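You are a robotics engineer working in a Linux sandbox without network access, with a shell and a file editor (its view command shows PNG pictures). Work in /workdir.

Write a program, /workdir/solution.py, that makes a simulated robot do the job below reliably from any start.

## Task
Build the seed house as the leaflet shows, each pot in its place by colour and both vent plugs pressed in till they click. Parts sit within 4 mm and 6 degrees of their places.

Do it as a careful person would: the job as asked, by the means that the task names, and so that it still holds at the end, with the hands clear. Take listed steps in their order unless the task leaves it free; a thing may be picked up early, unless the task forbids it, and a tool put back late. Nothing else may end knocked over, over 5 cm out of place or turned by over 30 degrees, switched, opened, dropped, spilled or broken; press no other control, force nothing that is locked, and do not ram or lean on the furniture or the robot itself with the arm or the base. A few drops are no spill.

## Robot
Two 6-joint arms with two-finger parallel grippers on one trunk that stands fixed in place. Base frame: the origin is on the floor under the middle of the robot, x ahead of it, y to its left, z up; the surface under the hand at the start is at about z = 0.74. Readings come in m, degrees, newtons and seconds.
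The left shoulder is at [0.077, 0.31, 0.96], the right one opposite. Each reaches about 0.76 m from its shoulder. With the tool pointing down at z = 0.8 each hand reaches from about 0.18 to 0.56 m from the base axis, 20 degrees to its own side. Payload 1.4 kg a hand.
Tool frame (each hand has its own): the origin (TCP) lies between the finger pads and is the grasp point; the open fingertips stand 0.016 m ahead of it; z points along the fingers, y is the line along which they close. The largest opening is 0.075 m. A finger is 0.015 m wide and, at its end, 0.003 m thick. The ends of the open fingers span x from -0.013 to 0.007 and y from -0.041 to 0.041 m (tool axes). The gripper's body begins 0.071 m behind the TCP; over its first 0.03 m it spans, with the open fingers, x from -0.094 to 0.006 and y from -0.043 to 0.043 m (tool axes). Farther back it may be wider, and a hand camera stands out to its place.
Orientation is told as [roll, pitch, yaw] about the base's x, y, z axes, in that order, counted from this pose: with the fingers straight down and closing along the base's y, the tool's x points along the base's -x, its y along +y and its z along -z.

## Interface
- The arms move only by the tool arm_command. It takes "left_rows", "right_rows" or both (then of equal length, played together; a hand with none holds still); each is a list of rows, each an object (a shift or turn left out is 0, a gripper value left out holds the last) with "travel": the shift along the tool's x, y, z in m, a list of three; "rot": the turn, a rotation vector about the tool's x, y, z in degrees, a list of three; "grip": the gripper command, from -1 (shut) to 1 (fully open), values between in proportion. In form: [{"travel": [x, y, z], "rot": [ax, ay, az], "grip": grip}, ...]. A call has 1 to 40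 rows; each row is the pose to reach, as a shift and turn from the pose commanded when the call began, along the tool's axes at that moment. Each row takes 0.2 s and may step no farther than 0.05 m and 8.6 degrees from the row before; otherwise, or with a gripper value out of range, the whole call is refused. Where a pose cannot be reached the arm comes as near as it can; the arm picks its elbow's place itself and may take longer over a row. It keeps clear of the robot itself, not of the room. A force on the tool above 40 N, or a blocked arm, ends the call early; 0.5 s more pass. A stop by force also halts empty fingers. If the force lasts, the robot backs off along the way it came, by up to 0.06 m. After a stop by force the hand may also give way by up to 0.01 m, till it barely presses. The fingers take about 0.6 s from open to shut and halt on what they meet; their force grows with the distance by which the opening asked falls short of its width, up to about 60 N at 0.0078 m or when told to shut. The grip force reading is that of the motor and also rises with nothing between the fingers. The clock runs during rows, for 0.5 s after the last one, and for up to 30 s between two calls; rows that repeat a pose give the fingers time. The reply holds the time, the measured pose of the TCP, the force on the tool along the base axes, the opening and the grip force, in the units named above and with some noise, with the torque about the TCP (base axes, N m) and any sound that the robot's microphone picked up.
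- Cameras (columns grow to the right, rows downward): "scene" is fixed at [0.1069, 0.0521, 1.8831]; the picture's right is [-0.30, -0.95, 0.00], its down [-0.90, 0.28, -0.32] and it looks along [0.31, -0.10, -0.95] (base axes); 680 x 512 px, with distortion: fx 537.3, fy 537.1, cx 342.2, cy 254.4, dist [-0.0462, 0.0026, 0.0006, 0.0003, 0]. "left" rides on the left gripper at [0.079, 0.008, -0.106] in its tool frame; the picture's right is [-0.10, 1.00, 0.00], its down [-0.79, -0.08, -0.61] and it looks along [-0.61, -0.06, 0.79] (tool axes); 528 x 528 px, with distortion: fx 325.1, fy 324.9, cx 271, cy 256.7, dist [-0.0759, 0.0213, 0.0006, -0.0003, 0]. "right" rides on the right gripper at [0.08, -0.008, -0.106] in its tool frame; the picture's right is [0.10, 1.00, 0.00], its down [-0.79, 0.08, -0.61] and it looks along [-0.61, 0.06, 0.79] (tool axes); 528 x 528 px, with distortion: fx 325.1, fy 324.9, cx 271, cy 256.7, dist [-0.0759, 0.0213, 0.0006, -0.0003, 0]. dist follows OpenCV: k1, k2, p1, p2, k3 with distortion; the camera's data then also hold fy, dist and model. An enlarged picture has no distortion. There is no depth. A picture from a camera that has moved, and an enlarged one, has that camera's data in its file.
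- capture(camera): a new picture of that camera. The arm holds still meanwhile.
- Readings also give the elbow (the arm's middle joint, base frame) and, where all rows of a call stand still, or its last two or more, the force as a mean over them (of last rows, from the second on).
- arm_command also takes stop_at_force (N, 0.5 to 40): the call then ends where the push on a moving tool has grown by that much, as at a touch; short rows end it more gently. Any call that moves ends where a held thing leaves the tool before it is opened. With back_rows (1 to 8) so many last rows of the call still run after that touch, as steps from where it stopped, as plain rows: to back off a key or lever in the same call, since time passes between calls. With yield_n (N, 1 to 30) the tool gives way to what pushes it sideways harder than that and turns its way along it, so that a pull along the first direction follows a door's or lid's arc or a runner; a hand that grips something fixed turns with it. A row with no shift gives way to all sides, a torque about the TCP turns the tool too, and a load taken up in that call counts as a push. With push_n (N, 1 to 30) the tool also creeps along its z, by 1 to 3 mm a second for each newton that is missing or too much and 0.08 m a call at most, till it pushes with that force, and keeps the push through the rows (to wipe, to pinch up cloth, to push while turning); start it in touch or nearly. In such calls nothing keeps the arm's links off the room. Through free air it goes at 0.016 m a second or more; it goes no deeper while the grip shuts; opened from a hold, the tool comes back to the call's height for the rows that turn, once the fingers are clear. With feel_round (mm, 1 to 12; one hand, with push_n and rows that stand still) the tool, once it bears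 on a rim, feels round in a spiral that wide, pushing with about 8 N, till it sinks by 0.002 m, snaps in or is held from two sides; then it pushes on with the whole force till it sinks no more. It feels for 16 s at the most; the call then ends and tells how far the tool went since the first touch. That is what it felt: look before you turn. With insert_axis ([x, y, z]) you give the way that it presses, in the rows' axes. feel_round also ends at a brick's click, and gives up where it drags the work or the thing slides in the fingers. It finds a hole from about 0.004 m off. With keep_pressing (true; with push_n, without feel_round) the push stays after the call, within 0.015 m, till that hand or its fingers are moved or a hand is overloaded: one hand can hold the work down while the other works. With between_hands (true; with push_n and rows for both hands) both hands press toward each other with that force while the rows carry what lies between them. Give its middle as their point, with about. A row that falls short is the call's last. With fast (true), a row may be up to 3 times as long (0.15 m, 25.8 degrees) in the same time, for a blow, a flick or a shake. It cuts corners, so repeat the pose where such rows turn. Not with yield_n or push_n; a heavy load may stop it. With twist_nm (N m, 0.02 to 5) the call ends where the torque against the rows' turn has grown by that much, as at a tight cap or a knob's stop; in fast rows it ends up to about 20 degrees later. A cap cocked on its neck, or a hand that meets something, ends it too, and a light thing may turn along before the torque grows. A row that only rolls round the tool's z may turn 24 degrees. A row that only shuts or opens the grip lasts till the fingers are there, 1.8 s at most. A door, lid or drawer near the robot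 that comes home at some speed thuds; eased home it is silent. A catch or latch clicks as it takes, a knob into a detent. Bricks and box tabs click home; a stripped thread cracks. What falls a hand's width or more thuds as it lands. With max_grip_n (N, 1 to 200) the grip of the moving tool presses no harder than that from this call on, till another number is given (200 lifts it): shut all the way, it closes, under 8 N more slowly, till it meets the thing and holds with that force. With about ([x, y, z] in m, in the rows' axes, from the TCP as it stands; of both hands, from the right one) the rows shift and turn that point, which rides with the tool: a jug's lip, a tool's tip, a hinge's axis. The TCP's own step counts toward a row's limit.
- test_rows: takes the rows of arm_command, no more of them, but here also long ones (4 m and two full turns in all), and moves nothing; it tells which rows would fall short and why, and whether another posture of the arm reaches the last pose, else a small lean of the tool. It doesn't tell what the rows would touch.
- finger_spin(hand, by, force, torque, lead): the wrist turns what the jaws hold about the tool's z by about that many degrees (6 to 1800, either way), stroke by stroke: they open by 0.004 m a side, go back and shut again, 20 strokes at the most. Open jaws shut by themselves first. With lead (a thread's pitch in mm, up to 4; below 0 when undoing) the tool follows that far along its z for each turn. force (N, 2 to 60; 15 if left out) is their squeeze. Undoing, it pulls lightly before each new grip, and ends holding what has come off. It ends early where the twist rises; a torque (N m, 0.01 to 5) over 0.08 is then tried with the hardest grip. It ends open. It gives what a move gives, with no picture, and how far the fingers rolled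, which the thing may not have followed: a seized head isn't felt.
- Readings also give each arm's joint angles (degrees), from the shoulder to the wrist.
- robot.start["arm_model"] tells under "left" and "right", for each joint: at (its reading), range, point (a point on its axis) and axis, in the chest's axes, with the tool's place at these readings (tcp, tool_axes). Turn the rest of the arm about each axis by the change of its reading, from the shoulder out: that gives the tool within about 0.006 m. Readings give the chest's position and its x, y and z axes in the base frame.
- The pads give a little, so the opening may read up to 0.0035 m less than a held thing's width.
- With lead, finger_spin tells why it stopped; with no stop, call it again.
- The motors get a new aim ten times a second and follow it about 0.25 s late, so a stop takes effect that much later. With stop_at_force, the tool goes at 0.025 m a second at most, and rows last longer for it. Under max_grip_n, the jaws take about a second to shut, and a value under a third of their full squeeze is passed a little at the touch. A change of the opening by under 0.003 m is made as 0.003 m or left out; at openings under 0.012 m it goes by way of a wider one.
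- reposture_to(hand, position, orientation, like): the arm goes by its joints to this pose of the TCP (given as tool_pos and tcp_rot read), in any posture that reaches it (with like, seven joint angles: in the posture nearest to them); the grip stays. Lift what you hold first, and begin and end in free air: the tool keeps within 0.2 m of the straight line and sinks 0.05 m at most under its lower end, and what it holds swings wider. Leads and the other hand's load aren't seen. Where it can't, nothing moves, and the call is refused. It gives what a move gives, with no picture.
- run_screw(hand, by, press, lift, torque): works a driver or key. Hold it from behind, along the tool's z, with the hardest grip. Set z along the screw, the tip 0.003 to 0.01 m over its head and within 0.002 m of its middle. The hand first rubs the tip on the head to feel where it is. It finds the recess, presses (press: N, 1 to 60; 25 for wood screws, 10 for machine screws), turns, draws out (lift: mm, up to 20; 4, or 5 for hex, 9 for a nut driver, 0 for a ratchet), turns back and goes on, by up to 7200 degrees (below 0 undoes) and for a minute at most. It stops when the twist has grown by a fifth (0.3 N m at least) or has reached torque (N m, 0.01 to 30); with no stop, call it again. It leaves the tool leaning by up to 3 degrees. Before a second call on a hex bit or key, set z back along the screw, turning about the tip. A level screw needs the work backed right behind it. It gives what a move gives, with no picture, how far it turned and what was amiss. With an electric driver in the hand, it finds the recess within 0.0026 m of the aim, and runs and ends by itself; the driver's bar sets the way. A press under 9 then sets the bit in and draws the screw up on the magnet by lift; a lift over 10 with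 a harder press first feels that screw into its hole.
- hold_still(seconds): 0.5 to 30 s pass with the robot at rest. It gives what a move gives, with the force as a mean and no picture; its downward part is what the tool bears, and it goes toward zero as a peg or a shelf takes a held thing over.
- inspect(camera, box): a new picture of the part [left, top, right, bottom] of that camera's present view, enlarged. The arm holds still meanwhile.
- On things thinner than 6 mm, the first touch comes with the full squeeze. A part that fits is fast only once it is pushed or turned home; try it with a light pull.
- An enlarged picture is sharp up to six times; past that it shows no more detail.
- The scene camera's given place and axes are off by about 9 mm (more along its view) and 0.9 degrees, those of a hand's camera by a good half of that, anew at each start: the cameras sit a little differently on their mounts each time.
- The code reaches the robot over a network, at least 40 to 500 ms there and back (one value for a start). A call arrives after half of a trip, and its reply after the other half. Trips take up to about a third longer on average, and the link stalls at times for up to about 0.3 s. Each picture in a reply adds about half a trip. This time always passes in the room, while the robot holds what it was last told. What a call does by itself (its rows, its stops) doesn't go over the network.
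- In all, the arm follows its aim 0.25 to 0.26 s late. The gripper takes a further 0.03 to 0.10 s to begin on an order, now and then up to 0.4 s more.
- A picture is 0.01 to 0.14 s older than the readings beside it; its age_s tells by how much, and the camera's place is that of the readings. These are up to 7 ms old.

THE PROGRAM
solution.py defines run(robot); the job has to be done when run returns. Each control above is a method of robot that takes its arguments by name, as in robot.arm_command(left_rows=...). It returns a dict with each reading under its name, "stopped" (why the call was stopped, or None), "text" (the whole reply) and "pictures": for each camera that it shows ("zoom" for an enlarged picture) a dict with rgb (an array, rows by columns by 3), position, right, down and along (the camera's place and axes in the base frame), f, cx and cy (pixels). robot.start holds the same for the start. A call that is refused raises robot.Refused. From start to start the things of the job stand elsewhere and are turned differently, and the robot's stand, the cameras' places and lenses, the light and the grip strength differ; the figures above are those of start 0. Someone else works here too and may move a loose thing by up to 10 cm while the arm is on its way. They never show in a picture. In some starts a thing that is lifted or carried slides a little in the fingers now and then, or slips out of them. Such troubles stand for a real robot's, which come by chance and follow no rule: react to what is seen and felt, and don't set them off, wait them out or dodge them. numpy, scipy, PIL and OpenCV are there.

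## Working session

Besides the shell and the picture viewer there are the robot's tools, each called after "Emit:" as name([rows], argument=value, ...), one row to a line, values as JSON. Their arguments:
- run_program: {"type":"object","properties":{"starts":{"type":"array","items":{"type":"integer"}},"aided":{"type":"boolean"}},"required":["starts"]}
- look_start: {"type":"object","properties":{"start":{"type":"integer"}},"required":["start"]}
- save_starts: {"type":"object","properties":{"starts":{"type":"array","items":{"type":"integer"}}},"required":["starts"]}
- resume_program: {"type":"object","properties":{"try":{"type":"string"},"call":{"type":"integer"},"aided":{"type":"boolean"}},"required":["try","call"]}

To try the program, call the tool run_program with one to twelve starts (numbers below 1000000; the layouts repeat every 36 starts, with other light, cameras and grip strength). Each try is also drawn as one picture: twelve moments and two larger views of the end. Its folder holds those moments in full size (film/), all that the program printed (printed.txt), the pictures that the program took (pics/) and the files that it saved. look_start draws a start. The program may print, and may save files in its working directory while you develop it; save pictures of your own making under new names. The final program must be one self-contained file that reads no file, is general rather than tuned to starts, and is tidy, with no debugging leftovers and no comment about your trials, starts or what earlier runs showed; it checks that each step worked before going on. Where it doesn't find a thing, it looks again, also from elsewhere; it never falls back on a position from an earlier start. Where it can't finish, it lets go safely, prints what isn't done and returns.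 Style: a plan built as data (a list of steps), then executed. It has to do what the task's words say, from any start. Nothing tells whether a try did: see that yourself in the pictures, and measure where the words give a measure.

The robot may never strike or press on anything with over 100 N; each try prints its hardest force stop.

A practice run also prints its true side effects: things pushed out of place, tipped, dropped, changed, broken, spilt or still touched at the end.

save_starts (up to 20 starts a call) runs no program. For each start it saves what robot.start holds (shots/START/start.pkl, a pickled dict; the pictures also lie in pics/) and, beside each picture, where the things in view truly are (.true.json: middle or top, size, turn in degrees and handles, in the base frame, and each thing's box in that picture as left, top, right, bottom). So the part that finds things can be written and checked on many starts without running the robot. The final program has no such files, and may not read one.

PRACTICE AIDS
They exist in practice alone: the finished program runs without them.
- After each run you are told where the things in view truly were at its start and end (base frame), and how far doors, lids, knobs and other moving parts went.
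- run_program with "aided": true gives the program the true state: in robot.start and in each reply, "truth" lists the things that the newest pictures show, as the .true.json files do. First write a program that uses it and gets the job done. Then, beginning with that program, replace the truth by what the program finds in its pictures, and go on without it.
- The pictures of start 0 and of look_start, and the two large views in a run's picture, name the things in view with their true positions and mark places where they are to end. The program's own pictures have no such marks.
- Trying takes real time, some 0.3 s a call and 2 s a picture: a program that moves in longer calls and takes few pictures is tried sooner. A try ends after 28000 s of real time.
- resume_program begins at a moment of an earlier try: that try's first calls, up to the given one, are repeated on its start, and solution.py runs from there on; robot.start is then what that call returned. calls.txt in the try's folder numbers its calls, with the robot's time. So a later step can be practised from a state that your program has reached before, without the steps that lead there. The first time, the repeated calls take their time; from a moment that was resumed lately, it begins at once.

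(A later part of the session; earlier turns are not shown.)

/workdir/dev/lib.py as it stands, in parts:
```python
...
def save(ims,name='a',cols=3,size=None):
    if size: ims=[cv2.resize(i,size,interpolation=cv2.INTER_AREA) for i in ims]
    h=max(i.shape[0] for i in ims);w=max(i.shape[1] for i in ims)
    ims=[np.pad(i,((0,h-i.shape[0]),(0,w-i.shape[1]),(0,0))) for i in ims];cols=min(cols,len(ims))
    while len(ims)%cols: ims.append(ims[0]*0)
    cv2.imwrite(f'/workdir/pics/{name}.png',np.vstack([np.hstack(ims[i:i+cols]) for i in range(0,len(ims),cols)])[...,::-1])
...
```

View /workdir/runs/063_start207/film.png

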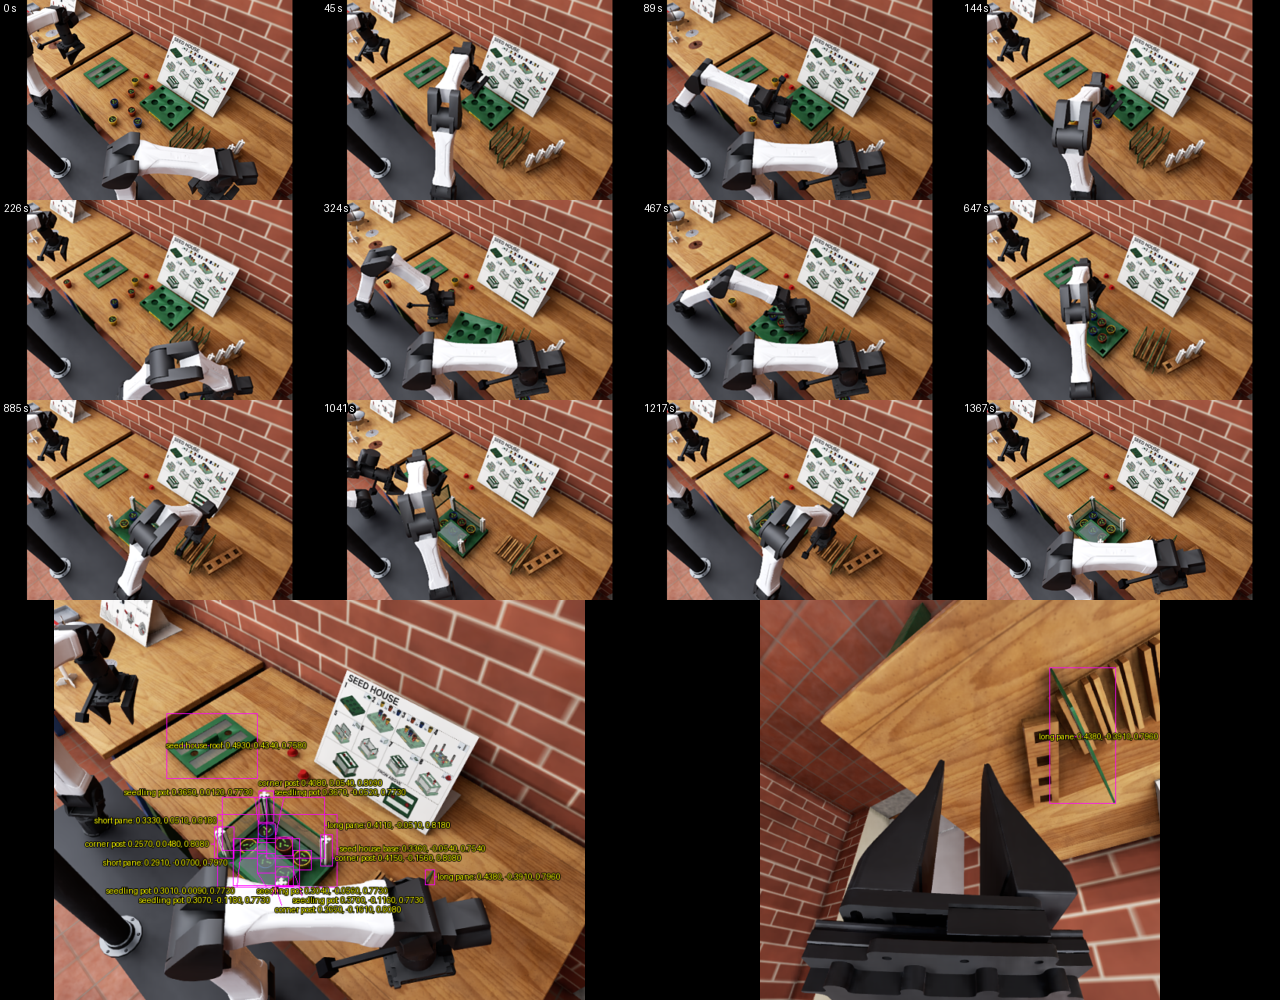

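```bash
cd /workdir; cat src/f_world.py
```

```text
# ---------------------------------------------------------------- kinds of parts, and the table

@dataclass
class Block:
    """A box, with rounded upright edges, that the arms keep away from."""
    size: tuple
    z: float = 0.0
    rounding: float = 0.0

    def distance(self, points):
        beyond = np.abs(points - [0, 0, self.z + self.size[2] / 2]) - np.array(self.size) / 2
        x, y, z = beyond[..., 0] + self.rounding, beyond[..., 1] + self.rounding, beyond[..., 2]
        flat = np.hypot(np.maximum(x, 0), np.maximum(y, 0)) + np.minimum(np.maximum(x, y), 0)
        flat -= self.rounding
        return np.hypot(np.maximum(flat, 0), np.maximum(z, 0)) + np.minimum(np.maximum(flat, z), 0)

    def balls(self):
        if self.rounding:
            points = np.vstack([circle(self.rounding, z=self.z + z, count=10)
                                for z in (0, self.size[2])])
        else:
            points = np.vstack([box_edges(self.size, 0.022, z=self.z)[:, :3]] + [
                rectangle(*self.size[:2], z=self.z + z) for z in (0, self.size[2])])
        return np.c_[points[:, :3], np.zeros(len(points))]


@dataclass(eq=False)
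class Kind:
    name: str
    shape: Shape
    blocks: list
    turns: int = 1        # it looks the same after a full turn divided by this
    width: float = 0.0    # the least between fingers that hold it
    opening: float = 0.0  # of the fingers that come to it or leave it
    depth: float = 0.0    # how far it sinks into its place
    play: tuple = ()      # how closely it is lined up for that: along, across (m), yaw (degrees)
    grips: np.ndarray = field(default_factory=lambda: np.zeros((0, 4, 4)))

    @property
    def round(self):
        return self.turns > 4

    def doubt(self, covariance):
        """The covariance without a turn that would not show."""
        kept = [1, 1, 1, 1, 1, not self.round]
        return covariance * np.outer(kept, kept)

    def alike(self, pose):
        """All poses in which the part would look as it does in this one."""
        return pose @ turn('z', np.arange(self.turns) * 360 / self.turns)

    def balls(self):
        return np.vstack([block.balls() for block in self.blocks])

    def add_grips(self, points, leans, yaw=0):
        """Adds the grips at these points, leaning along the fingers' faces, that fit the part."""
        grips = np.array([shift(*point) @ turn('z', yaw) @ turn('y', -lean) @ DOWN
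                          for point in points for lean in leans])
        balls = hand_balls(self.opening)
        room = np.min([block.distance(apply(grips, balls[:, :3])) - balls[:, 3]
                       for block in self.blocks], (0, 2))
        self.grips = np.concatenate([self.grips, grips[room > 0.0015]])


def pane_kind(name, length):
    kind = Kind(name, pane_shape(length), [Block((length, PANE_THICKNESS, PANE_HEIGHT))],
                turns=2, width=PANE_THICKNESS, opening=0.022, depth=0.1017,
                play=(0.002, 0.0007, 0.05 / length))
    offsets = np.linspace(-1, 1, 9) * (length / 2 - 0.025)
    kind.add_grips([(x, 0, PANE_HEIGHT - 0.012) for x in offsets], range(-30, 56, 5))
    return kind


def fixture(name, size):
    return Kind(name, Shape(box_edges(size, 0.007), [box(size)]), [Block(size)])


def zone(name, size):
    """A space to keep out of, which hides nothing."""
    return Kind(name, Shape(np.zeros((0, 6)), []), [Block(size)])


UNSEEN, FAR_SIDE = zone('unseen', (0.8, 1.8, 0.16)), zone('far side', (0.4, 1.8, 0.3))

BASE = Kind('base', base_shape(), [Block(BASE_SIZE)], turns=2, width=0.028, opening=0.046)
BASE.grips = np.array([standing(*web, z=0.033) @ turn('y', -lean) @ DOWN for lean in range(0, 41, 5)
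                       for web in ((0, 0, 0), (0.032, 0.032, 90), (-0.032, -0.032, 90))])

POT = Kind('pot', pot_shape(), [Block((0.044, 0.044, 0.046), rounding=0.022)],
           turns=24, width=0.042, opening=0.062, depth=0.018, play=(0.002, 0.002, 90))
POT.add_grips([(0, 0, 0.042)], range(-30, 61, 5))

POST = Kind('post', post_shape(), [Block(POST_SIZE)],
            turns=4, width=0.0195, opening=0.040, depth=0.0223, play=(0.001, 0.001, 1.5))
POST.add_grips([(0, 0, 0.105)], range(-20, 51, 5))

PANES = LONG_PANE, SHORT_PANE = pane_kind('long pane', 0.198), pane_kind('short pane', 0.138)

ROOF = Kind('roof', roof_shape(), [Block(ROOF_SIZE), Block(HANDLE_SIZE, ROOF_SIZE[2])],
            turns=2, width=0.0136, opening=0.072, depth=0.008, play=(0.001, 0.001, 0.4))
ROOF.add_grips([(0, 0, 0.0315)], range(-20, 51, 5))
ROOF.add_grips([(0, 0, 0.0315)], range(0, 51, 5), yaw=90)

PLUG = Kind('plug', plug_shape(),
            [Block((0.036, 0.036, 0.009), 0, 0.018), Block((0.022, 0.022, 0.016), 0.009, 0.011)],
            turns=24, width=0.021, opening=0.040, depth=0.006, play=(0.001, 0.001, 90))
PLUG.add_grips([(0, 0, 0.028)], range(-10, 21, 5))
PLUG.add_grips([(-0.006, 0, 0.0265)], range(25, 56, 5))

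ON_TABLE = spread(0.003, 0.0007, 0.3, 1.5)
FROM_AFAR = spread(0.006, 0.001, 0.5, 3)


@dataclass(eq=False)
class Thing:
    kind: Kind
    pose: np.ndarray
    hue: float = 0.0
    colour: str = ''
    seen_near: bool = False
    built_in: bool = False
    clicked: bool = False
    lost: bool = False

    def __str__(self):
        return f'{self.colour} {self.kind.name}'.strip()

    def missing(self):
        """Notes that the thing has to be looked for, and gives the trouble to raise."""
        self.lost = True
        return Trouble(f'the {self} is not where it was')

    def distance(self, points):
        local = apply(inverse(self.pose), points)
        return np.min([block.distance(local) for block in self.kind.blocks], 0)


PARKED = np.array([40, -5, 108, 65, 0, 0])


def arm_balls(arm, joints, opening, carried=None):
    """Middles and radii of balls over the arm, the hand and what it carries."""
    frames = link_frames(arm.root, joints)
    hand = hand_balls(opening) if carried is None else np.vstack([hand_balls(opening), carried])
    fore = [(x, 0, ELBOW_RISE) for x in np.linspace(0.03, FOREARM + 0.01, 7)] + [(0, 0, 0)]
    middles = np.concatenate([apply(frames[-1], hand[:, :3]), apply(frames[2], fore),
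                              apply(frames[3], [(0.03, 0, 0), (0.07, 0, 0.03)]),
                              apply(frames[1], [(0, 0, z) for z in (0, 0.07, 0.14, 0.2)])], -2)
    return middles, np.r_[hand[:, 3], [0.042] * 14]


def joint_line(first, second):
    count = int(np.abs(second - first) @ [0.5, 0.5, 0.4, 0.3, 0.3, 0.15] / 1.2) + 3
    return np.linspace(first, second, count)


def lifted(arm, joints, height, stray=0.0):
    """Joint angles with the hand higher up, drawn in where it would not reach."""
    pose = shift(z=height) @ arm.tool_at(joints)
    inward = unit((arm.root - pose[:3, 3]) * [1, 1, 0])
    options = arm.joints_for(shift(*np.outer(inward, [0, 0.03, 0.06, 0.1])) @ pose)
    return np.clip(options[np.argmax(options[:, 2] > 30)] + stray, JOINT_LOW + 5, JOINT_HIGH - 5)


def simple_ways(arm, start, goal):
    """Corners of ways that go straight, or up and over."""
    yield [start, goal]
    for height in (0.04, 0.08, 0.13, 0.19):
        up, middle, over = (lifted(arm, q, height) for q in (start, (start + goal) / 2, goal))
        for between in ([up], [over], [middle], [up, over]):
            yield [start, *between, goal]


def grown_ways(arm, start, goal, safe, random, effort):
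    """Corners of ways found by growing safe chains of moves from both ends till they meet."""
    trees = [[start]], [[goal]]
    for tree in itertools.islice(itertools.cycle(trees), effort):
        moves = tree[random.integers(len(tree))]
        stray = random.normal(size=6) * random.uniform(0, 10)
        corner = lifted(arm, moves[-1], random.uniform(0, 0.09), stray)
        if len(moves) < 5 and safe(moves[-1], corner):
            tree.append([*moves, corner])
            if safe(trees[0][-1][-1], trees[1][-1][-1]):
                corners = trees[0][-1] + trees[1][-1][::-1]
                for index in range(len(corners) - 2, 0, -1):
                    if safe(corners[index - 1], corners[index + 1]):
                        del corners[index]
                yield corners


class World:
    """What is known about the things on the table, and how to move the arms among them."""

    def __init__(self, robot):
        self.robot = robot
        self.arms = {side: Arm(robot, side) for side in SIDE}
        self.things = [Thing(fixture('platform', (0.286, 0.886, 0.088)), shift(0.025, 0, 0.8)),
                       Thing(fixture('mast', (0.08, 0.08, 0.7)), shift(-0.04, 0, 0.88))]
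        self.things += [Thing(UNSEEN, standing(0.55, 0.1)), Thing(FAR_SIDE, standing(0.78, 0.1))]
        self.base, self.site, self.table = None, None, None
        self.random = np.random.default_rng(0)

    def all(self, kind):
        return [thing for thing in self.things if thing.kind is kind]

    def with_only(self, things):
        """A world to plan in that has these things in it."""
        world = copy.copy(self)
        world.things = things
        return world

    def other(self, arm):
        return self.arms['left' if arm.side == 'right' else 'right']

    def loaded_arm(self):
        return next((arm for arm in self.arms.values() if arm.load), None)

    def progress(self):
        return sum(thing.built_in + thing.clicked for thing in self.things)

    def resting(self, but=()):
        held = [arm.load for arm in self.arms.values()]
        return [thing for thing in self.things if thing not in held and thing not in but]

    def carried_balls(self, arm):
        if arm.load is not None:
            balls = arm.load.kind.balls()
            return np.c_[apply(arm.in_hand, balls[:, :3]), balls[:, 3]]

    def gaps(self, arm, joints, opening, carried=None, but=()):
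        """By joint angles, the arm's distances to the table, its own upper part and each thing."""
        middles, radii = arm_balls(arm, joints, opening, carried)
        hand = np.flatnonzero(radii[:-14])
        folded = norm(middles[:, hand, None] - middles[:, None, -4:]) - radii[hand, None] - 0.058
        gaps = [(middles[..., 2] - radii).min(1) - TABLE, folded.min((1, 2))]
        for thing in self.resting(but):
            near = np.flatnonzero((thing.distance(middles[:, ::6]) - radii[::6]).min(1) < 0.11)
            gaps.append(np.full(len(joints), 0.06))
            gaps[-1][near] = (thing.distance(middles[near]) - radii).min(1)
        return np.minimum(gaps, 0.06)

    def clearance(self, arm, joints, opening, carried=None):
        return np.minimum(self.gaps(arm, joints, opening, carried).min(0),
                          self.arms_gap(arm, joints, self.other(arm).joints))

    def arms_gap(self, arm, joints, their_joints):
        """Distance to the other arm, less a margin for the fingers and for both arms' errors."""
        ours, radii = arm_balls(arm, joints, OPENING)
        theirs, sizes = arm_balls(self.other(arm), their_joints, OPENING)
        gaps = norm(ours[:, radii > 0, None] - theirs[sizes > 0]) - sizes[sizes > 0]
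        return (gaps - radii[radii > 0, None]).min((1, 2)) - 0.035

    def route(self, arm, goal, opening, effort=900):
        """Straight joint paths that lead to the goal and keep clear of everything, or None."""
        start, carried = arm.joints, self.carried_balls(arm)
        ends = self.clearance(arm, np.array([start, goal]), opening, carried)

        def safe(first, second):
            path = joint_line(first, second)
            tips = arm.tool_at(path)[:, :3, 3]
            wanted = np.min([end + 0.15 * norm(tips - arm.tool_at(joints)[:3, 3]) - 0.003
                             for end, joints in zip(ends, (start, goal))], 0)
            return all((self.clearance(arm, path[offset::4], opening, carried)
                        > np.minimum(wanted, 0.022)[offset::4]).all()
                       for offset in range(min(4, len(path))))

        for corners in itertools.chain(simple_ways(arm, start, goal),
                                       grown_ways(arm, start, goal, safe, self.random, effort)):
            if all(map(safe, corners, corners[1:])):
                return list(map(joint_line, corners, corners[1:]))
        return None

    def travel(self, arm, goal, opening=None):
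        """Takes the arm to these joint angles through free air."""
        arm.reset_aim()
        legs = self.route(arm, goal, max(opening or 0, arm.opening))
        if not legs:
            raise Trouble(f'the {arm.side} arm finds no free way')
        arm.follow(legs, opening=opening, rest=2)

    def park(self, arm):
        """Takes the arm out of the other's way."""
        goal = PARKED * [SIDE[arm.side], 1, 1, 1, 1, 1]
        if np.abs(arm.joints - goal).max() > 8:
            self.travel(arm, goal)

    def blinds(self, but):
        """Solids of all things but some."""
        return [solid for thing in self.things if thing not in but
                for solid in placed(thing.kind.shape.solids, thing.pose, 0.001)]

    def look(self, arm, close_ups=()):
        """A picture from the hand, followed by enlargements around groups of points."""
        pictures = [arm.look()]
        for points in close_ups:
            pixels = pictures[0].project(points)
            half = np.clip(np.ptp(pixels, axis=0).max() / 2 + 12, 48, 200)
            middle = np.clip((pixels.min(0) + pixels.max(0)) / 2, half, pictures[0].size - 1 - half)
            pictures.append(arm.look([*middle - half, *middle + half]))
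        other = self.other(arm)
        for picture in pictures:
            picture.blinds += other.solids()
        for holder in (arm, other):
            if holder.load:
                holder.load.pose = holder.tool @ holder.in_hand
        return pictures

    def measure(self, thing, pictures, doubt, tries=4):
        """Fits a thing where it is believed to be, allowing for the camera's own error."""
        carry = adjoint(inverse(thing.pose) @ pictures[0].pose)
        doubt = thing.kind.doubt(doubt + carry @ pictures[0].doubt @ carry.T)
        if thing is self.base:
            return self.measure_base(pictures, doubt)
        return fit_pose(pictures, thing.kind.shape, thing.pose, doubt, self.blinds([thing]), tries)

    def measure_base(self, pictures, doubt):
        """Seeks the base along with its pots, which hide much of it, and wider if it fits badly."""
        pose, group = self.base.pose, [self.base] + [pot for pot in self.all(POT) if pot.built_in]
        potted = joined([(part.kind.shape, inverse(pose) @ part.pose) for part in group])
        rough = fit_pose(pictures, potted, pose, doubt, self.blinds(group))
        if rough.agreement < 0.6:
            wide = fit_pose(pictures, potted, pose, doubt + spread(0.012, 0, 0, 0),
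                            self.blinds(group))
            rough = wide if wide.agreement > rough.agreement + 0.05 else rough
        fit = refine_pose(pictures, BASE.shape, rough.pose, pose, doubt, self.blinds([self.base]))
        fit.good &= rough.agreement > 0.45
        return fit

    def register(self, pictures, doubt):
        """Corrects the pictures' pose by the base, which is taken to be where it is believed."""
        fit = self.measure(self.base, pictures, doubt)
        if not fit.good:
            raise self.base.missing()
        carry = adjoint(inverse(pictures[0].pose) @ self.base.pose)
        doubt = carry @ np.linalg.inv(fit.information + 1e4 * np.eye(6)) @ carry.T
        for picture in pictures:
            picture.move(self.base.pose @ inverse(fit.pose))
            picture.doubt = doubt

    def move_house(self, pose):
        """Notes a new place of the base and of all that is built on it."""
        change = standing(*pose[:2, 3], heading(pose)) @ inverse(self.base.pose)
        for thing in self.things:
            if thing is self.base or thing.built_in:
                thing.pose = change @ thing.pose

    def viewpoints(self, arm, points, near, far):
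        """Joint angles from which most points show above the fingers, and the share that does."""
        around, down, spin, sideways, upward, distance = self.random.uniform(
            [0, 5, 0, -15, -30, near], [360, 70, 360, 15, -5, far], (20000, 6)).T
        cameras = (shift(*points.mean(0)) @ turn('z', around) @ turn('y', 180 + down)
                   @ shift(z=-distance) @ turn('z', spin) @ turn('x', upward) @ turn('y', sideways))
        local = apply(inverse(cameras), points)
        aside, below = np.abs(local[..., 0] / local[..., 2]), local[..., 1] / local[..., 2]
        framed = np.mean((aside < 0.68) & (below > -0.68) & (below < 0.5 * aside - 0.16), 1)
        joints = arm.joints_for(cameras @ inverse(arm.mount))
        usable = (framed > 0.6) & (joint_room(arm.readings_for(joints)) > 8)
        return joints[usable], framed[usable]

    def go_to_see(self, arm, points, but=(), liking=None, near=0.2, far=0.5, their_path=()):
        """Takes the hand's camera to where it sees the points well, clear of the other arm's path.

        The liking scores joint angles together with the directions in which they look.
        """
        joints, framed = self.viewpoints(arm, points, near, far)
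        eyes = (arm.tool_at(joints) @ arm.mount)[:, :3, 3]
        towards = points.mean(0) - eyes
        score = 14 * framed - 10 * norm(towards) - np.abs(joints - arm.joints).max(1) / 100
        score += liking(joints, unit(towards)) if liking else 0
        order = []
        for batch in np.array_split(np.argsort(-score), len(score) // 200 + 1):
            if len(order) < 60:
                batch = batch[self.clearance(arm, joints[batch], arm.opening) > 0.025]
                for theirs in their_path:
                    batch = batch[self.arms_gap(arm, joints[batch], theirs) > 0.02]
                order += list(batch)
        blinds = self.blinds(but) + self.other(arm).solids()
        order = sorted(order[:60],
                       key=lambda i: 8 * hidden(eyes[i], points, blinds).mean() - score[i])
        for index in order[:8]:
            legs = self.route(arm, joints[index], arm.opening, effort=150)
            if legs:
                return arm.follow(legs, rest=2)
        raise Trouble(f'the {arm.side} arm finds no place to look from')
```

```bash
cd /workdir; cat src/g_survey.py; cat dev/full.py; cat dev/mk.sh
```

```text
# ---------------------------------------------------------------- finding the things

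def lattice(xs, ys, zs):
    return np.array(list(itertools.product(xs, ys, zs)), float)


def frame_points(length, width, z, step):
    return outline(rectangle(length, width, z=z), step)[:, :3]


def ring(radius, z):
    return circle(radius, z=z, count=12)[:, :3]


def pane_marks(kind):
    end, top = kind.blocks[0].size[0] / 2, PANE_HEIGHT - 0.002
    return ('green', lattice(np.linspace(0.008 - end, end - 0.008, 8), [0], [top]),
            np.vstack([lattice([-end - 0.014, end + 0.014], [0], [top]),
                       lattice([0], [-0.018, 0.018], [top])]))


RACK, HOLDER = fixture('rack', (0.11, 0.17, 0.024)), fixture('holder', (0.2, 0.05, 0.026))
LEAFLET = Kind('leaflet', Shape(outline(rectangle(0.297, 0.42), 0.01),
                                [box((0.295, 0.418, 0.001), z=-0.001)]),
               [Block((0.297, 0.42, 0.15), -0.15)])
# For each kind a tint, points that show it and points around that do not.
MARKS = {
    BASE: ('green', lattice(np.linspace(-0.113, 0.113, 6), np.linspace(-0.083, 0.083, 4), [0.028]),
           frame_points(0.29, 0.23, 0.028, 0.06)),
    ROOF: ('green', np.vstack([frame_points(0.222, 0.155, 0.012, 0.04),
                               lattice([-0.04, 0, 0.04], [0], [0.012])]),
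           np.vstack([frame_points(0.27, 0.21, 0.012, 0.06),
                      lattice(np.linspace(-0.08, 0.08, 5), [-0.045, 0.045], [0.012])])),
    POT: ('green', ring(0.007, 0.046), ring(0.024, 0.046)),
    PLUG: ('red', ring(0.009, 0.012), ring(0.03, 0.012)),
    POST: ('white', np.vstack([lattice([-0.005, 0.005], [-0.005, 0.005], [0.124]), [(0, 0, 0.07)]]),
           lattice([0], [-0.026, 0.026], [0.124])),
    LONG_PANE: pane_marks(LONG_PANE), SHORT_PANE: pane_marks(SHORT_PANE),
    LEAFLET: ('white', frame_points(0.277, 0.4, 0, 0.07), frame_points(0.33, 0.45, 0, 0.07))}


@dataclass(eq=False)
class Group:
    """Parts that stand on the table together."""
    parts: list       # of kinds and their poses
    yaws: range       # to try
    agreement: float  # of its edges with a picture, from which on it counts as seen
    count: int = 1

    def missing(self, world):
        return self.count - len(world.all(self.parts[0][0]))


GROUPS = {group.parts[0][0]: group for group in [
    Group([(BASE, shift())], range(0, 180, 4), 0.55),
    Group([(LEAFLET, shift(z=0.129) @ turn('y', -60))], range(-40, 41, 3), 0.55),
    Group([(ROOF, shift())], range(0, 180, 4), 0.55),
    Group([(RACK, shift())] + [(kind, shift(0, 0.036 * i - 0.054, 0.006)) for i, kind in enumerate(
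        [LONG_PANE, LONG_PANE, SHORT_PANE, SHORT_PANE])], range(0, 360, 3), 0.55),
    Group([(HOLDER, shift())] + [(POST, shift(0.052 * i - 0.078, 0, 0.006)) for i in range(4)],
          range(0, 180, 3), 0.55),
    Group([(POT, shift())], range(1), 0.6, 6),
    Group([(PLUG, shift())], range(1), 0.5, 2)]}
HUES = {'orange': 23, 'yellow': 46, 'blue': -140}
SURVEY_SPOTS = {'left': [(0.3, 0.25), (0.6, 0.2), (0.6, 0.48), (0.35, 0.52)],
                'right': [(0.3, 0), (0.58, -0.05), (0.42, -0.2), (0.48, -0.4), (0.28, -0.36)]}
AROUND = [(0, 0), (-0.06, 0.08), (0.06, -0.08), (-0.06, -0.08), (0.06, 0.08)]
CELL, RIM = 0.004, 68
CELLS = np.stack(np.meshgrid(np.arange(0.14 - RIM * CELL, 0.86 + RIM * CELL, CELL),
                             np.arange(-0.6 - RIM * CELL, 0.74 + RIM * CELL, CELL),
                             [TABLE], indexing='ij'), -1)[:, :, 0]


def top_view(pictures, tint, height):
    """How much the pictures speak for this tint at a height over each cell of the table."""
    view = np.zeros(CELLS.shape[:2], np.float32)
    for picture in pictures:
        towards = CELLS + [0, 0, height] - picture.pose[:3, 3]
        weight = np.clip(2 * towards[..., 2] ** 2 / (towards ** 2).sum(-1) - 0.5, 0, 1)
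        steep = weight > 0
        view[steep] += weight[steep] * picture.tinted(tint, CELLS[steep] + [0, 0, height])
    return view


def candidates(pictures, group):
    """Poses on the table at which the tints fit a group, the best first."""
    points, keys, weights = zip(*[
        (point, (MARKS[kind][0], round(point[2], 3)), sign / len(marks) / len(group.parts))
        for kind, place in group.parts if kind in MARKS
        for sign, marks in zip((1, -1), MARKS[kind][1:]) for point in apply(place, marks)])
    views = {key: top_view(pictures, *key) for key in set(keys)}
    rows, columns = np.array(CELLS.shape[:2]) - 2 * RIM
    best, best_yaw = np.zeros((2, rows, columns), np.float32)
    for yaw in group.yaws:
        cells = np.round(apply(turn('z', yaw), points)[:, :2] / CELL).astype(int) + RIM
        score = sum(weight * views[key][i:i + rows, j:j + columns]
                    for key, weight, (i, j) in zip(keys, weights, np.clip(cells, 0, 2 * RIM)))
        score = cv2.GaussianBlur(score, (0, 0), 0.8)
        best, best_yaw = np.maximum(best, score), np.where(score > best, yaw, best_yaw)
    peaks = np.argwhere((best > 0.2) & (best == cv2.dilate(best, np.ones((9, 9)))))
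    return [standing(*CELLS[i + RIM, j + RIM, :2], best_yaw[i, j])
            for i, j in sorted(peaks, key=lambda peak: -best[tuple(peak)])]


def best_views(world, pictures, thing):
    """Fits of a thing in the three pictures that show most of it from nearest by."""
    points, blinds = apply(thing.pose, thing.kind.shape.edges[:, :3]), world.blinds([thing])

    def shown(picture):
        eye = picture.pose[:3, 3]
        share = np.mean(picture.covers(picture.project(points))
                        & ~hidden(eye, points, picture.blinds + blinds))
        return (share > 0.45) * share ** 2 / norm(eye - thing.pose[:3, 3])

    for picture in sorted(filter(shown, pictures), key=shown, reverse=True)[:3]:
        yield picture, world.measure(thing, [picture], spread(0.004, 0.001, 0.3, 2), tries=1)


def sightings(world, pictures, group, near=None):
    """Poses at which the pictures show a group where nothing is known to be."""
    kind, misses = group.parts[0][0], 0
    if not kind.round:
        kind = Kind('group', joined([(part.shape, place) for part, place in group.parts
                                     if part in MARKS]), [])
    guesses = [guess for guess in candidates(pictures, group)
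               if near is None or norm((guess - near)[:2, 3]) < 0.13 + 0.02 * len(pictures)]
    for guess in guesses[:60]:
        known = [thing for thing in world.resting() if len(thing.kind.shape.edges)]
        middle = guess[:3, 3] + [0, 0, 0.01]
        if misses > 24 or any(thing.distance(middle) < 0.015 for thing in known):
            continue
        for _, fit in best_views(world, pictures, Thing(kind, guess)):
            if fit.agreement > group.agreement:
                yield standing(*fit.pose[:2, 3], heading(fit.pose))
                break
            misses += 1


def detect(world, pictures, group):
    """Adds to the world what the pictures show of a group; tells whether that is all of it."""
    for pose in itertools.islice(sightings(world, pictures, group), group.missing(world)):
        world.things += [Thing(kind, pose @ place) for kind, place in group.parts]
    return not group.missing(world)


def hue(views):
    """The hue in degrees of a pot's rim, from pairs of a picture and the pot's pose in it."""
    rim, colours = np.vstack([circle(radius, z=0.0462)[:, :3] for radius in (0.0201, 0.0211)]), []
    for picture, pose in views:
        points = apply(pose, rim)
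        pixels = picture.project(points)
        shown = picture.covers(pixels) & ~hidden(picture.pose[:3, 3], points, picture.blinds)
        colours += list(sample(picture.rgb, pixels[None])[0, shown])
    red, green, blue = np.median(colours, 0)
    return np.degrees(np.arctan2(np.sqrt(3) * (green - blue), 2 * red - green - blue))


def name_colours(world):
    """Gives each colour to the two pots whose hues fit it best.

    A pot in its place keeps its name, and one seen from near gets none that is quite unlike it.
    """
    def misfit(pot, name):
        likeness = np.cos(np.radians(pot.hue - HUES[name]))
        renamed, unlike = pot.built_in and name != pot.colour, pot.seen_near and likeness < 0
        return 99 * renamed + 9 * unlike - likeness

    pots, names = world.all(POT), 2 * list(HUES)
    misfits = [[misfit(pot, name) for name in names] for pot in pots]
    for index, name in zip(*linear_sum_assignment(misfits)):
        pots[index].colour = names[name]


def look_at(world, arm, x, y):
    """A picture of the table around a spot, from well above."""
    def liking(joints, towards):
        return 25 * (arm.tool_at(joints) @ arm.mount)[:, 2, 3] - 4 * towards[:, 2]

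    world.park(world.other(arm))
    world.go_to_see(arm, apply(standing(x, y), rectangle(0.16, 0.16)), liking=liking,
                    near=0.27, far=0.6)
    return world.look(arm)[0]


def looks_at(world, arm, spots):
    """Pictures of those spots that the hand can get to see."""
    for x, y in spots:
        with contextlib.suppress(Trouble):
            yield look_at(world, arm, x, y)


def wake(world):
    """Learns how each camera sits on its hand, trying other backgrounds if need be."""
    for arm in world.arms.values():
        arm.reset_aim()
        for _ in range(6):
            if arm.find_fingers(arm.look()):
                break
            world.travel(arm, arm.joints - [6 * SIDE[arm.side], 0, 0, 5, 0, 0])
        else:
            raise Trouble(f'the {arm.side} camera does not show the fingers')


def find_base(world):
    for arm in reversed(world.arms.values()):
        for picture in looks_at(world, arm, np.add((0.42, 0.03), AROUND)):
            if detect(world, [picture], GROUPS[BASE]):
                world.base = world.all(BASE)[0]
                return
    raise Trouble('the base is not to be found')


def sight_base(world, arm):
    """Looks at the base from where the arm's errors are least known, and refits them."""
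    base = world.base
    points = apply(base.pose, rectangle(0.22, 0.16, z=BASE_SIZE[2]))
    for _ in range(4):
        world.go_to_see(arm, points, [base], near=0.2, far=0.42,
                        liking=lambda joints, towards: arm.ignorance(joints) - 3 * towards[:, 2])
        pictures = world.look(arm)
        fit = world.measure(base, pictures, spread(0.008, 0.002, 0.3, 2))
        if fit.agreement > 0.6:
            arm.sight(pictures[0], fit)
            base.pose = calibrate([arm for arm in world.arms.values() if arm.sightings], fit.pose)
            return
    raise base.missing()


def learn_errors(world):
    for arm in world.arms.values():
        arm.sightings = []
    for arm in reversed(world.arms.values()):
        world.park(world.other(arm))
        for _ in range(6):
            sight_base(world, arm)


def table_extent(world, pictures):
    """Two corners of what is surely table: as far as things stand and, in front, as wood shows."""
    points = np.vstack([apply(thing.pose, thing.kind.balls()[:, :3]) for thing in world.things
                        if thing.kind in GROUPS and thing.kind is not LEAFLET])[:, :2]
    low, high = points.min(0), points.max(0)
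    wood = top_view(pictures, 'wood', 0)[:, np.abs(CELLS[0, :, 1]) < 0.22]
    votes = (wood > 0).sum(1) - 2 * (wood < 0).sum(1) - 5
    rows = np.flatnonzero(np.abs(CELLS[:, 0, 0] - low[0] + 0.05) < 0.052)[::-1]
    low[0] = CELLS[rows[np.argmax(np.cumsum(votes[rows]))], 0, 0]
    return low, high


def find_parts(world):
    """Looks the table over, from other places each time, till all things are found."""
    pictures = []
    for offset in AROUND[:4]:
        for side, spots in SURVEY_SPOTS.items():
            pictures += looks_at(world, world.arms[side], np.add(spots, offset))
        if all([detect(world, pictures, group) for group in GROUPS.values()]):
            break
    missing = [kind.name for kind, group in GROUPS.items() if group.missing(world)]
    if missing:
        raise Trouble('not found: ' + ', '.join(missing))
    for pot in world.all(POT):
        views = list(best_views(world, pictures, pot))
        least = 0.75 * max(fit.agreement for _, fit in views)
        pot.hue = hue([(picture, fit.pose) for picture, fit in views if fit.agreement >= least])
    name_colours(world)
    world.table = table_extent(world, pictures)
    world.things = [thing for thing in world.things if thing.kind not in (UNSEEN, FAR_SIDE)]


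def face_contrast(world, arm, pose):
    """How many times brighter than its ends the middle of the base's -y side is in this pose."""
    face = lattice(np.linspace(-0.11, 0.11, 45), [-BASE_SIZE[1] / 2 - 0.001], [0.009, 0.014, 0.019])
    inward, wanted = pose[:3, 1], np.vstack([face[::7], face[::7] + [0, 0.1, 0.02]])
    world.park(world.other(arm))
    world.go_to_see(arm, apply(pose, wanted), [world.base],
                    lambda _, towards: 8 * np.minimum(towards @ inward, 0.7))
    picture = world.look(arm)[0]
    world.register([picture], ON_TABLE)
    points, eye = apply(pose, face), picture.pose[:3, 3]
    shown = ~hidden(eye, points, picture.blinds + world.blinds([world.base]))
    middle, ends = shown & (np.abs(face[:, 0]) < 0.04), shown & (np.abs(face[:, 0]) > 0.06)
    if min(middle.sum(), ends.sum()) <= 15 or unit(pose[:3, 3] - eye) @ inward <= 0.3:
        raise Trouble("the base's side is hidden")
    red = sample(picture.rgb, picture.project(points)[None])[0, :, 0] + 15.0
    return np.percentile(red[middle], 70) / np.percentile(red[ends], 70)


def read_label(world):
    """Turns the base's frame so that the side with the bright label is that of its -y."""
    views = [(arm, pose) for arm in world.arms.values() for pose in BASE.alike(world.base.pose)]
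    views.sort(key=lambda view: unit(view[0].root - view[1][:3, 3]) @ view[1][:3, 1])
    for arm, pose in 2 * views:
        with contextlib.suppress(Trouble):
            contrast = face_contrast(world, arm, pose)
            if abs(contrast - 2) > 0.4:
                world.base.pose = pose @ turn('z', 180 * (contrast < 2))
                return
    raise Trouble("the base's label is not to be seen")


def find_again(world, thing):
    """Looks for a thing where it was last known and around there, from one place after another."""
    kind, last = thing.kind, thing.pose
    movers = [other for other in world.things if other is thing or other.built_in and kind is BASE]
    parts = [(other.kind, inverse(last) @ other.pose) for other in movers]
    group = Group(parts, range(1) if kind.round else range(0, 360, 4), 0.6)
    arms = sorted(world.arms.values(),
                  key=lambda arm: norm(arm.root - last[:3, 3]) + 0.3 * (arm.load is not None))
    pictures = []
    for arm in arms:
        for picture in looks_at(world, arm, last[:2, 3] + AROUND):
            pictures.append(picture)
            fit = world.measure(thing, [picture], FROM_AFAR)
            pose = fit.pose if fit.agreement > 0.6 and fit.points > 30 else None
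            if pose is None and (kind.round or kind in (BASE, ROOF)):
                rest = world.with_only(world.resting(movers))
                pose = next(sightings(rest, pictures, group, last), None)
            if pose is not None:
                pose = min(kind.alike(pose), key=lambda turned: stride(last, turned)[1])
                for other, (_, place) in zip(movers, parts):
                    other.pose = pose @ place
                thing.lost = False
                return
    raise Trouble(f'the {thing} is not to be found')


def _watch(name):
    f=globals()[name]
    def g(world,arm,seat):
        eye,o=f(world,arm,seat)
        def observe(*d):
            old=arm.in_hand;mouth,inside=o(*d);note('   obs',mm(inverse(mouth)@arm.load.pose),'new',mm(inverse(old)@arm.in_hand)[:3],'miss',miss(arm,arm.joints,mouth).round(1),'IN' if inside else '');return mouth,inside
        return eye,observe
    globals()[name]=g
for n in('watch_pane','watch_roof','watch_own'): _watch(n)
traced('dip',lambda r,arm,h:note('   dip',arm.force))
traced('seen_offset',lambda r,W,eye,t,seat:note('  SEATED',t,None if r is None else mm(r)))
traced('close_on',lambda r,W,arm,t,g:note('  closed',arm.opening,'off',mm(inverse(inverse(g))@arm.in_hand)))
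traced('push_home',lambda r,arm,m:note('   home',r,mm(inverse(m@shift(z=-arm.load.kind.depth))@arm.tool@arm.in_hand)))
traced('press',lambda r,W,arm,p,t:note('  CLICK'))
traced('find_again',lambda r,W,t:note('  FOUND',t,t.pose[:3,3].round(3).tolist(),tilt(t.pose).round()))
_let_go=let_go
def let_go(arm): note('  let go',arm.force,(arm.aim-arm.read).round(1));_let_go(arm)
_carry=carry
def carry(W,t,ins):
    if t.arm:
        note('TAKE',t.thing,t.arm.side,'cost %.2f lean %.0f'%(t.cost,tilt(t.grip@DOWN)),t.thing.pose[:2,3],'->',t.goal[:3,3]);save_state(W,'s%d'%CALLS[0])
    _carry(W,t,ins)
_slide_base=slide_base
def slide_base(W,arm,grip,path):
    note('SLIDE',arm.side,path[0,:2,3],heading(path[0]).round(),path[-1,:2,3],heading(path[-1]).round(),'lean',tilt(grip@DOWN).round());save_state(W,'s%d'%CALLS[0]);_slide_base(W,arm,grip,path);note('  slid',mm(inverse(path[-1])@W.base.pose))
_attempt=attempt
def attempt(W,step):
    note('STEP',step.text,'cpu',round(time.process_time()-T0))
    r=_attempt(W,step)
    if W.base: save_state(W,'s%d'%CALLS[0])
    return r
_run=run;T0=time.process_time()
def run(robot):
    try: _run(Counted(robot))
    except Exception: note(traceback.format_exc());raise
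    note('END cpu',round(time.process_time()-T0))
#!/bin/bash
cd /workdir; cat src/[a-y]_*.py dev/harness.py "$@" > solution.py; python3 -c "import ast;ast.parse(open('solution.py').read())"
```

```bash
cd /workdir; ls runs/063_start207/ runs/063_start207/film; ls runs/063_start207/pics | wc -l; awk '{print}' runs/063_start207/calls.txt | cut -c1-170 | sed -n '95,175p'
```

```text
runs/063_start207/:
calls.txt
film
film.png
pics
printed.txt
solution.py

runs/063_start207/film:
00_0s.png
01_45s.png
02_89s.png
03_144s.png
04_226s.png
05_324s.png
06_467s.png
07_647s.png
08_885s.png
09_1041s.png
10_1217s.png
11_1367s.png
480
95 247.6 s arm_command
96 248.9 s arm_command
97 251.6 s arm_command
98 252.5 s reposture_to
99 253.7 s hold_still
100 254.9 s hold_still
101 260.8 s arm_command
102 263.1 s arm_command
103 267.6 s arm_command
104 267.8 s capture
105 272.8 s arm_command
106 273.1 s capture
107 279.4 s arm_command
108 279.6 s capture
109 286.3 s arm_command
110 286.6 s capture
111 306.6 s reposture_to
112 315.1 s arm_command
113 316.0 s reposture_to
114 320.5 s arm_command
115 320.7 s capture
116 324.1 s arm_command
117 325.9 s arm_command
118 328.1 s arm_command
119 328.4 s capture
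120 329.6 s reposture_to
121 333.2 s arm_command
122 333.4 s capture
123 335.8 s arm_command
124 337.1 s arm_command
125 339.4 s arm_command
126 339.6 s capture
127 340.8 s reposture_to
128 345.4 s arm_command
129 345.6 s capture
130 349.1 s arm_command
131 350.4 s arm_command
132 355.5 s arm_command
133 358.0 s arm_command
134 359.3 s arm_command
135 361.6 s arm_command
136 361.8 s capture
137 372.2 s reposture_to
138 375.6 s arm_command
139 375.8 s capture
140 379.1 s arm_command
141 380.4 s arm_command
142 382.7 s arm_command
143 382.9 s capture
144 384.2 s reposture_to
145 387.8 s arm_command
146 388.0 s capture
147 390.1 s arm_command
148 390.3 s capture
149 391.9 s arm_command
150 392.1 s capture
151 394.5 s arm_command
152 395.8 s arm_command
153 398.1 s arm_command
154 398.3 s capture
155 399.9 s reposture_to
156 403.4 s arm_command
157 403.6 s capture
158 407.0 s arm_command
159 408.8 s arm_command
160 411.1 s arm_command
161 411.2 s capture
162 412.5 s reposture_to
163 417.3 s arm_command
164 417.5 s capture
165 420.2 s arm_command
166 421.3 s arm_command
167 422.5 s arm_command
168 422.7 s capture
169 424.4 s arm_command
170 424.6 s capture
171 427.3 s arm_command
172 428.6 s arm_command
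173 430.9 s arm_command
174 431.1 s capture
175 432.8 s reposture_to
```

```bash
cd /workdir; cut -c1-170 runs/063_start201/calls.txt | tail -90; cat dev/harness.py
```

```text
520 851.0 s arm_command
521 852.0 s arm_command
522 853.1 s arm_command
523 854.1 s arm_command
524 855.1 s arm_command
525 856.1 s arm_command
526 856.2 s capture
527 856.4 s inspect
528 856.6 s inspect
529 860.9 s arm_command
530 861.0 s capture
531 861.1 s inspect
532 861.3 s inspect
533 866.6 s arm_command
534 867.7 s arm_command
535 868.7 s arm_command
536 869.7 s arm_command
537 870.7 s arm_command
538 871.8 s arm_command
539 872.8 s arm_command
540 873.8 s arm_command
541 874.8 s arm_command
542 875.8 s arm_command
543 876.9 s arm_command
544 877.0 s capture
545 877.1 s inspect
546 877.3 s inspect
547 880.7 s arm_command
548 881.8 s arm_command
549 882.8 s arm_command
550 882.9 s capture
551 883.1 s inspect
552 883.2 s inspect
553 886.6 s arm_command
554 886.8 s capture
555 886.9 s inspect
556 887.2 s inspect
557 891.4 s arm_command
558 892.5 s arm_command
559 893.5 s arm_command
560 894.5 s arm_command
561 895.5 s arm_command
562 896.5 s arm_command
563 897.5 s arm_command
564 898.6 s arm_command
565 899.6 s arm_command
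566 899.7 s capture
567 899.9 s inspect
568 900.1 s inspect
569 903.5 s arm_command
570 904.6 s arm_command
571 905.7 s arm_command
572 906.7 s arm_command
573 907.7 s arm_command
574 908.7 s arm_command
575 909.8 s arm_command
576 910.8 s arm_command
577 910.9 s capture
578 911.0 s inspect
579 911.2 s inspect
580 914.8 s arm_command
581 914.9 s capture
582 915.0 s inspect
583 915.2 s inspect
584 921.5 s arm_command
585 922.7 s arm_command
586 924.9 s arm_command
587 925.0 s capture
588 927.5 s reposture_to
589 933.7 s arm_command
590 936.2 s arm_command
591 936.3 s capture
592 942.2 s arm_command
593 942.4 s capture
594 944.5 s hold_still
595 945.6 s hold_still
596 946.7 s hold_still
597 947.8 s hold_still
598 948.9 s hold_still
599 950.0 s hold_still
600 951.1 s hold_still
601 952.2 s hold_still
602 953.3 s hold_still
603 954.4 s hold_still
604 955.6 s hold_still
605 956.7 s hold_still
606 957.8 s hold_still
607 958.9 s hold_still
608 959.7 s reposture_to
609 963.1 s arm_command
import pickle,time,json,sys,os,traceback
np.set_printoptions(precision=2,suppress=True,linewidth=170)
def mm(T): return (untwist(T)*np.r_[[1000]*3,[57.3]*3]).round(1)
def note(*a): print('%4d'%CALLS[0],*a,file=open('trace.txt','a'))
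CALLS=[0];FITS=[0];WORLD=[]
def kind_of(shape): return next((v.name for v in list(globals().values()) if isinstance(v,Kind) and v.shape is shape),'?')
_fit_pose=fit_pose
def fit_pose(pictures,shape,guess,doubt,blinds=(),tries=4):
    fit=_fit_pose(pictures,shape,guess,doubt,blinds,tries);name=kind_of(shape)
    note('      fit',name,round(fit.agreement,2),fit.points,mm(inverse(guess)@fit.pose),'#%d'%FITS[0])
    ps=[{k:v for k,v in vars(p).items() if k not in('maps','rgb')}|{'rgb':cv2.imencode('.jpg',p.rgb,[cv2.IMWRITE_JPEG_QUALITY,95])[1]} for p in pictures]
    pickle.dump(dict(pics=ps,kind=name,shape=vars(shape) if name=='?' else None,guess=guess,doubt=doubt,fit=fit.pose,agreement=fit.agreement,blinds=list(blinds)),open('fits.pkl','ab'));FITS[0]+=1
    return fit
def all_kinds(): return {v.name:v for v in globals().values() if isinstance(v,Kind)}
def save_state(W,name):
    st=dict(arms={h:{k:v for k,v in vars(a).items() if k not in('robot','load','reply')} for h,a in W.arms.items()},load={h:W.things.index(a.load) if a.load else None for h,a in W.arms.items()},
        things=[dict(vars(t),kind=t.kind.name,size=t.kind.blocks[0].size) for t in W.things],calls=CALLS[0],table=W.table)
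    pickle.dump(st,open(name+'.pkl','wb'));note('STATE',name)
def load_state(robot,path):
    st=pickle.load(open(path,'rb'));W=World(robot);K=all_kinds();W.things=[]
    for t in st['things']:
        size=t.pop('size');W.things.append(Thing(**dict(t,kind=K.get(t['kind']) or fixture(t['kind'],size))))
    CALLS[0]=st['calls'];W.base=W.all(BASE)[0];W.table=st['table'];W.site=W.base.pose
    for h,a in W.arms.items():
        a.__dict__.update(st['arms'][h]);a.load=None if st['load'][h] is None else W.things[st['load'][h]]
    return W
class Counted:
    def __init__(s,r): s.r=r;s.start=r.start;s.Refused=r.Refused
    def __getattr__(s,k):
        f=getattr(s.r,k)
        def g(**kw):
            CALLS[0]+=1;r=f(**kw)
            odd=[l for l in r['text'].split('\n') if l and not l.startswith(('left_','right_','chest','time_s','left joints','right joints'))] if k not in('capture','inspect') else []
            if odd or r['stopped']: note('  !',k,r['stopped'],odd)
            return r
        return g
_init=Trouble.__init__
def _trouble(self,*a): note('  TROUBLE',*a);_init(self,*a)
Trouble.__init__=_trouble
def traced(name,show):
    f=globals()[name]
    def g(*a,**k):
        r=f(*a,**k);show(r,*a,**k);return r
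    globals()[name]=g
```

```bash
cd /workdir; ls runs/063_start207/pics | sed -n '20,60p' | tr '\n' ' '; echo; sed -n '60,100p' runs/063_start207/calls.txt | tr '\n' ';'; echo; ls runs/063_start201/pics | grep png | tail -22 | tr '\n' ' '; echo; sed -n '440,520p' runs/063_start201/calls.txt | awk '{printf "%s:%s ", $1, substr($4,1,4)}'
python3 - <<'E'
from PIL import Image
ims=[Image.open('runs/063_start207/film/'+n) for n in ('03_144s.png','04_226s.png','05_324s.png','07_647s.png')]
print(ims[0].size)
w,h=ims[0].size
o=Image.new('RGB',(2*w,2*h))
for i,m in enumerate(ims): o.paste(m,(i%2*w,i//2*h))
o.save('pics/a.png')
E
```

```text
021_right.png 023_right.json 023_right.png 026_right.json 026_right.png 033_left.json 033_left.png 037_left.json 037_left.png 040_left.json 040_left.png 043_left.json 043_left.png 046_left.json 046_left.png 048_left.json 048_left.png 051_left.json 051_left.png 053_left.json 053_left.png 056_left.json 056_left.png 058_left.json 058_left.png 063_right.json 063_right.png 066_right.json 066_right.png 068_right.json 068_right.png 070_right.json 070_right.png 073_right.json 073_right.png 076_right.json 076_right.png 083_left.json 083_left.png 087_left.json 087_left.png 
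60 170.0 s arm_command;61 170.9 s reposture_to;62 175.7 s arm_command;63 175.9 s capture;64 179.2 s arm_command;65 180.6 s arm_command;66 182.9 s arm_command;67 183.1 s capture;68 184.4 s reposture_to;69 191.1 s arm_command;70 191.3 s capture;71 193.7 s arm_command;72 195.1 s arm_command;73 197.4 s arm_command;74 197.6 s capture;75 200.1 s reposture_to;76 202.9 s arm_command;77 203.8 s reposture_to;78 208.7 s arm_command;79 208.9 s capture;80 212.2 s arm_command;81 214.1 s arm_command;82 216.4 s arm_command;83 216.6 s capture;84 217.9 s reposture_to;85 225.8 s arm_command;86 226.0 s capture;87 228.5 s arm_command;88 229.8 s arm_command;89 232.1 s arm_command;90 232.3 s capture;91 233.6 s reposture_to;92 239.0 s arm_command;93 243.9 s arm_command;94 244.1 s capture;95 247.6 s arm_command;96 248.9 s arm_command;97 251.6 s arm_command;98 252.5 s reposture_to;99 253.7 s hold_still;100 254.9 s hold_still;
584_zoom.png 596_left.png 597_zoom.png 598_zoom.png 602_left.png 603_zoom.png 604_zoom.png 606_left.png 607_zoom.png 608_zoom.png 619_left.png 620_zoom.png 621_zoom.png 630_left.png 631_zoom.png 632_zoom.png 634_left.png 635_zoom.png 636_zoom.png 640_left.png 644_left.png 646_left.png 
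440:capt 441:arm_ 442:arm_ 443:arm_ 444:repo 445:arm_ 446:arm_ 447:capt 448:insp 449:insp 450:arm_ 451:arm_ 452:arm_ 453:arm_ 454:capt 455:insp 456:insp 457:arm_ 458:arm_ 459:arm_ 460:arm_ 461:arm_ 462:arm_ 463:arm_ 464:arm_ 465:arm_ 466:arm_ 467:arm_ 468:arm_ 469:capt 470:insp 471:insp 472:arm_ 473:arm_ 474:arm_ 475:arm_ 476:arm_ 477:arm_ 478:arm_ 479:arm_ 480:arm_ 481:arm_ 482:capt 483:insp 484:insp 485:arm_ 486:arm_ 487:arm_ 488:arm_ 489:arm_ 490:arm_ 491:arm_ 492:arm_ 493:arm_ 494:arm_ 495:arm_ 496:capt 497:insp 498:insp 499:arm_ 500:arm_ 501:arm_ 502:capt 503:insp 504:insp 505:arm_ 506:capt 507:insp 508:insp 509:arm_ 510:arm_ 511:arm_ 512:arm_ 513:arm_ 514:arm_ 515:arm_ 516:arm_ 517:arm_ 518:arm_ 519:arm_ 520:arm_ (640, 400)
```

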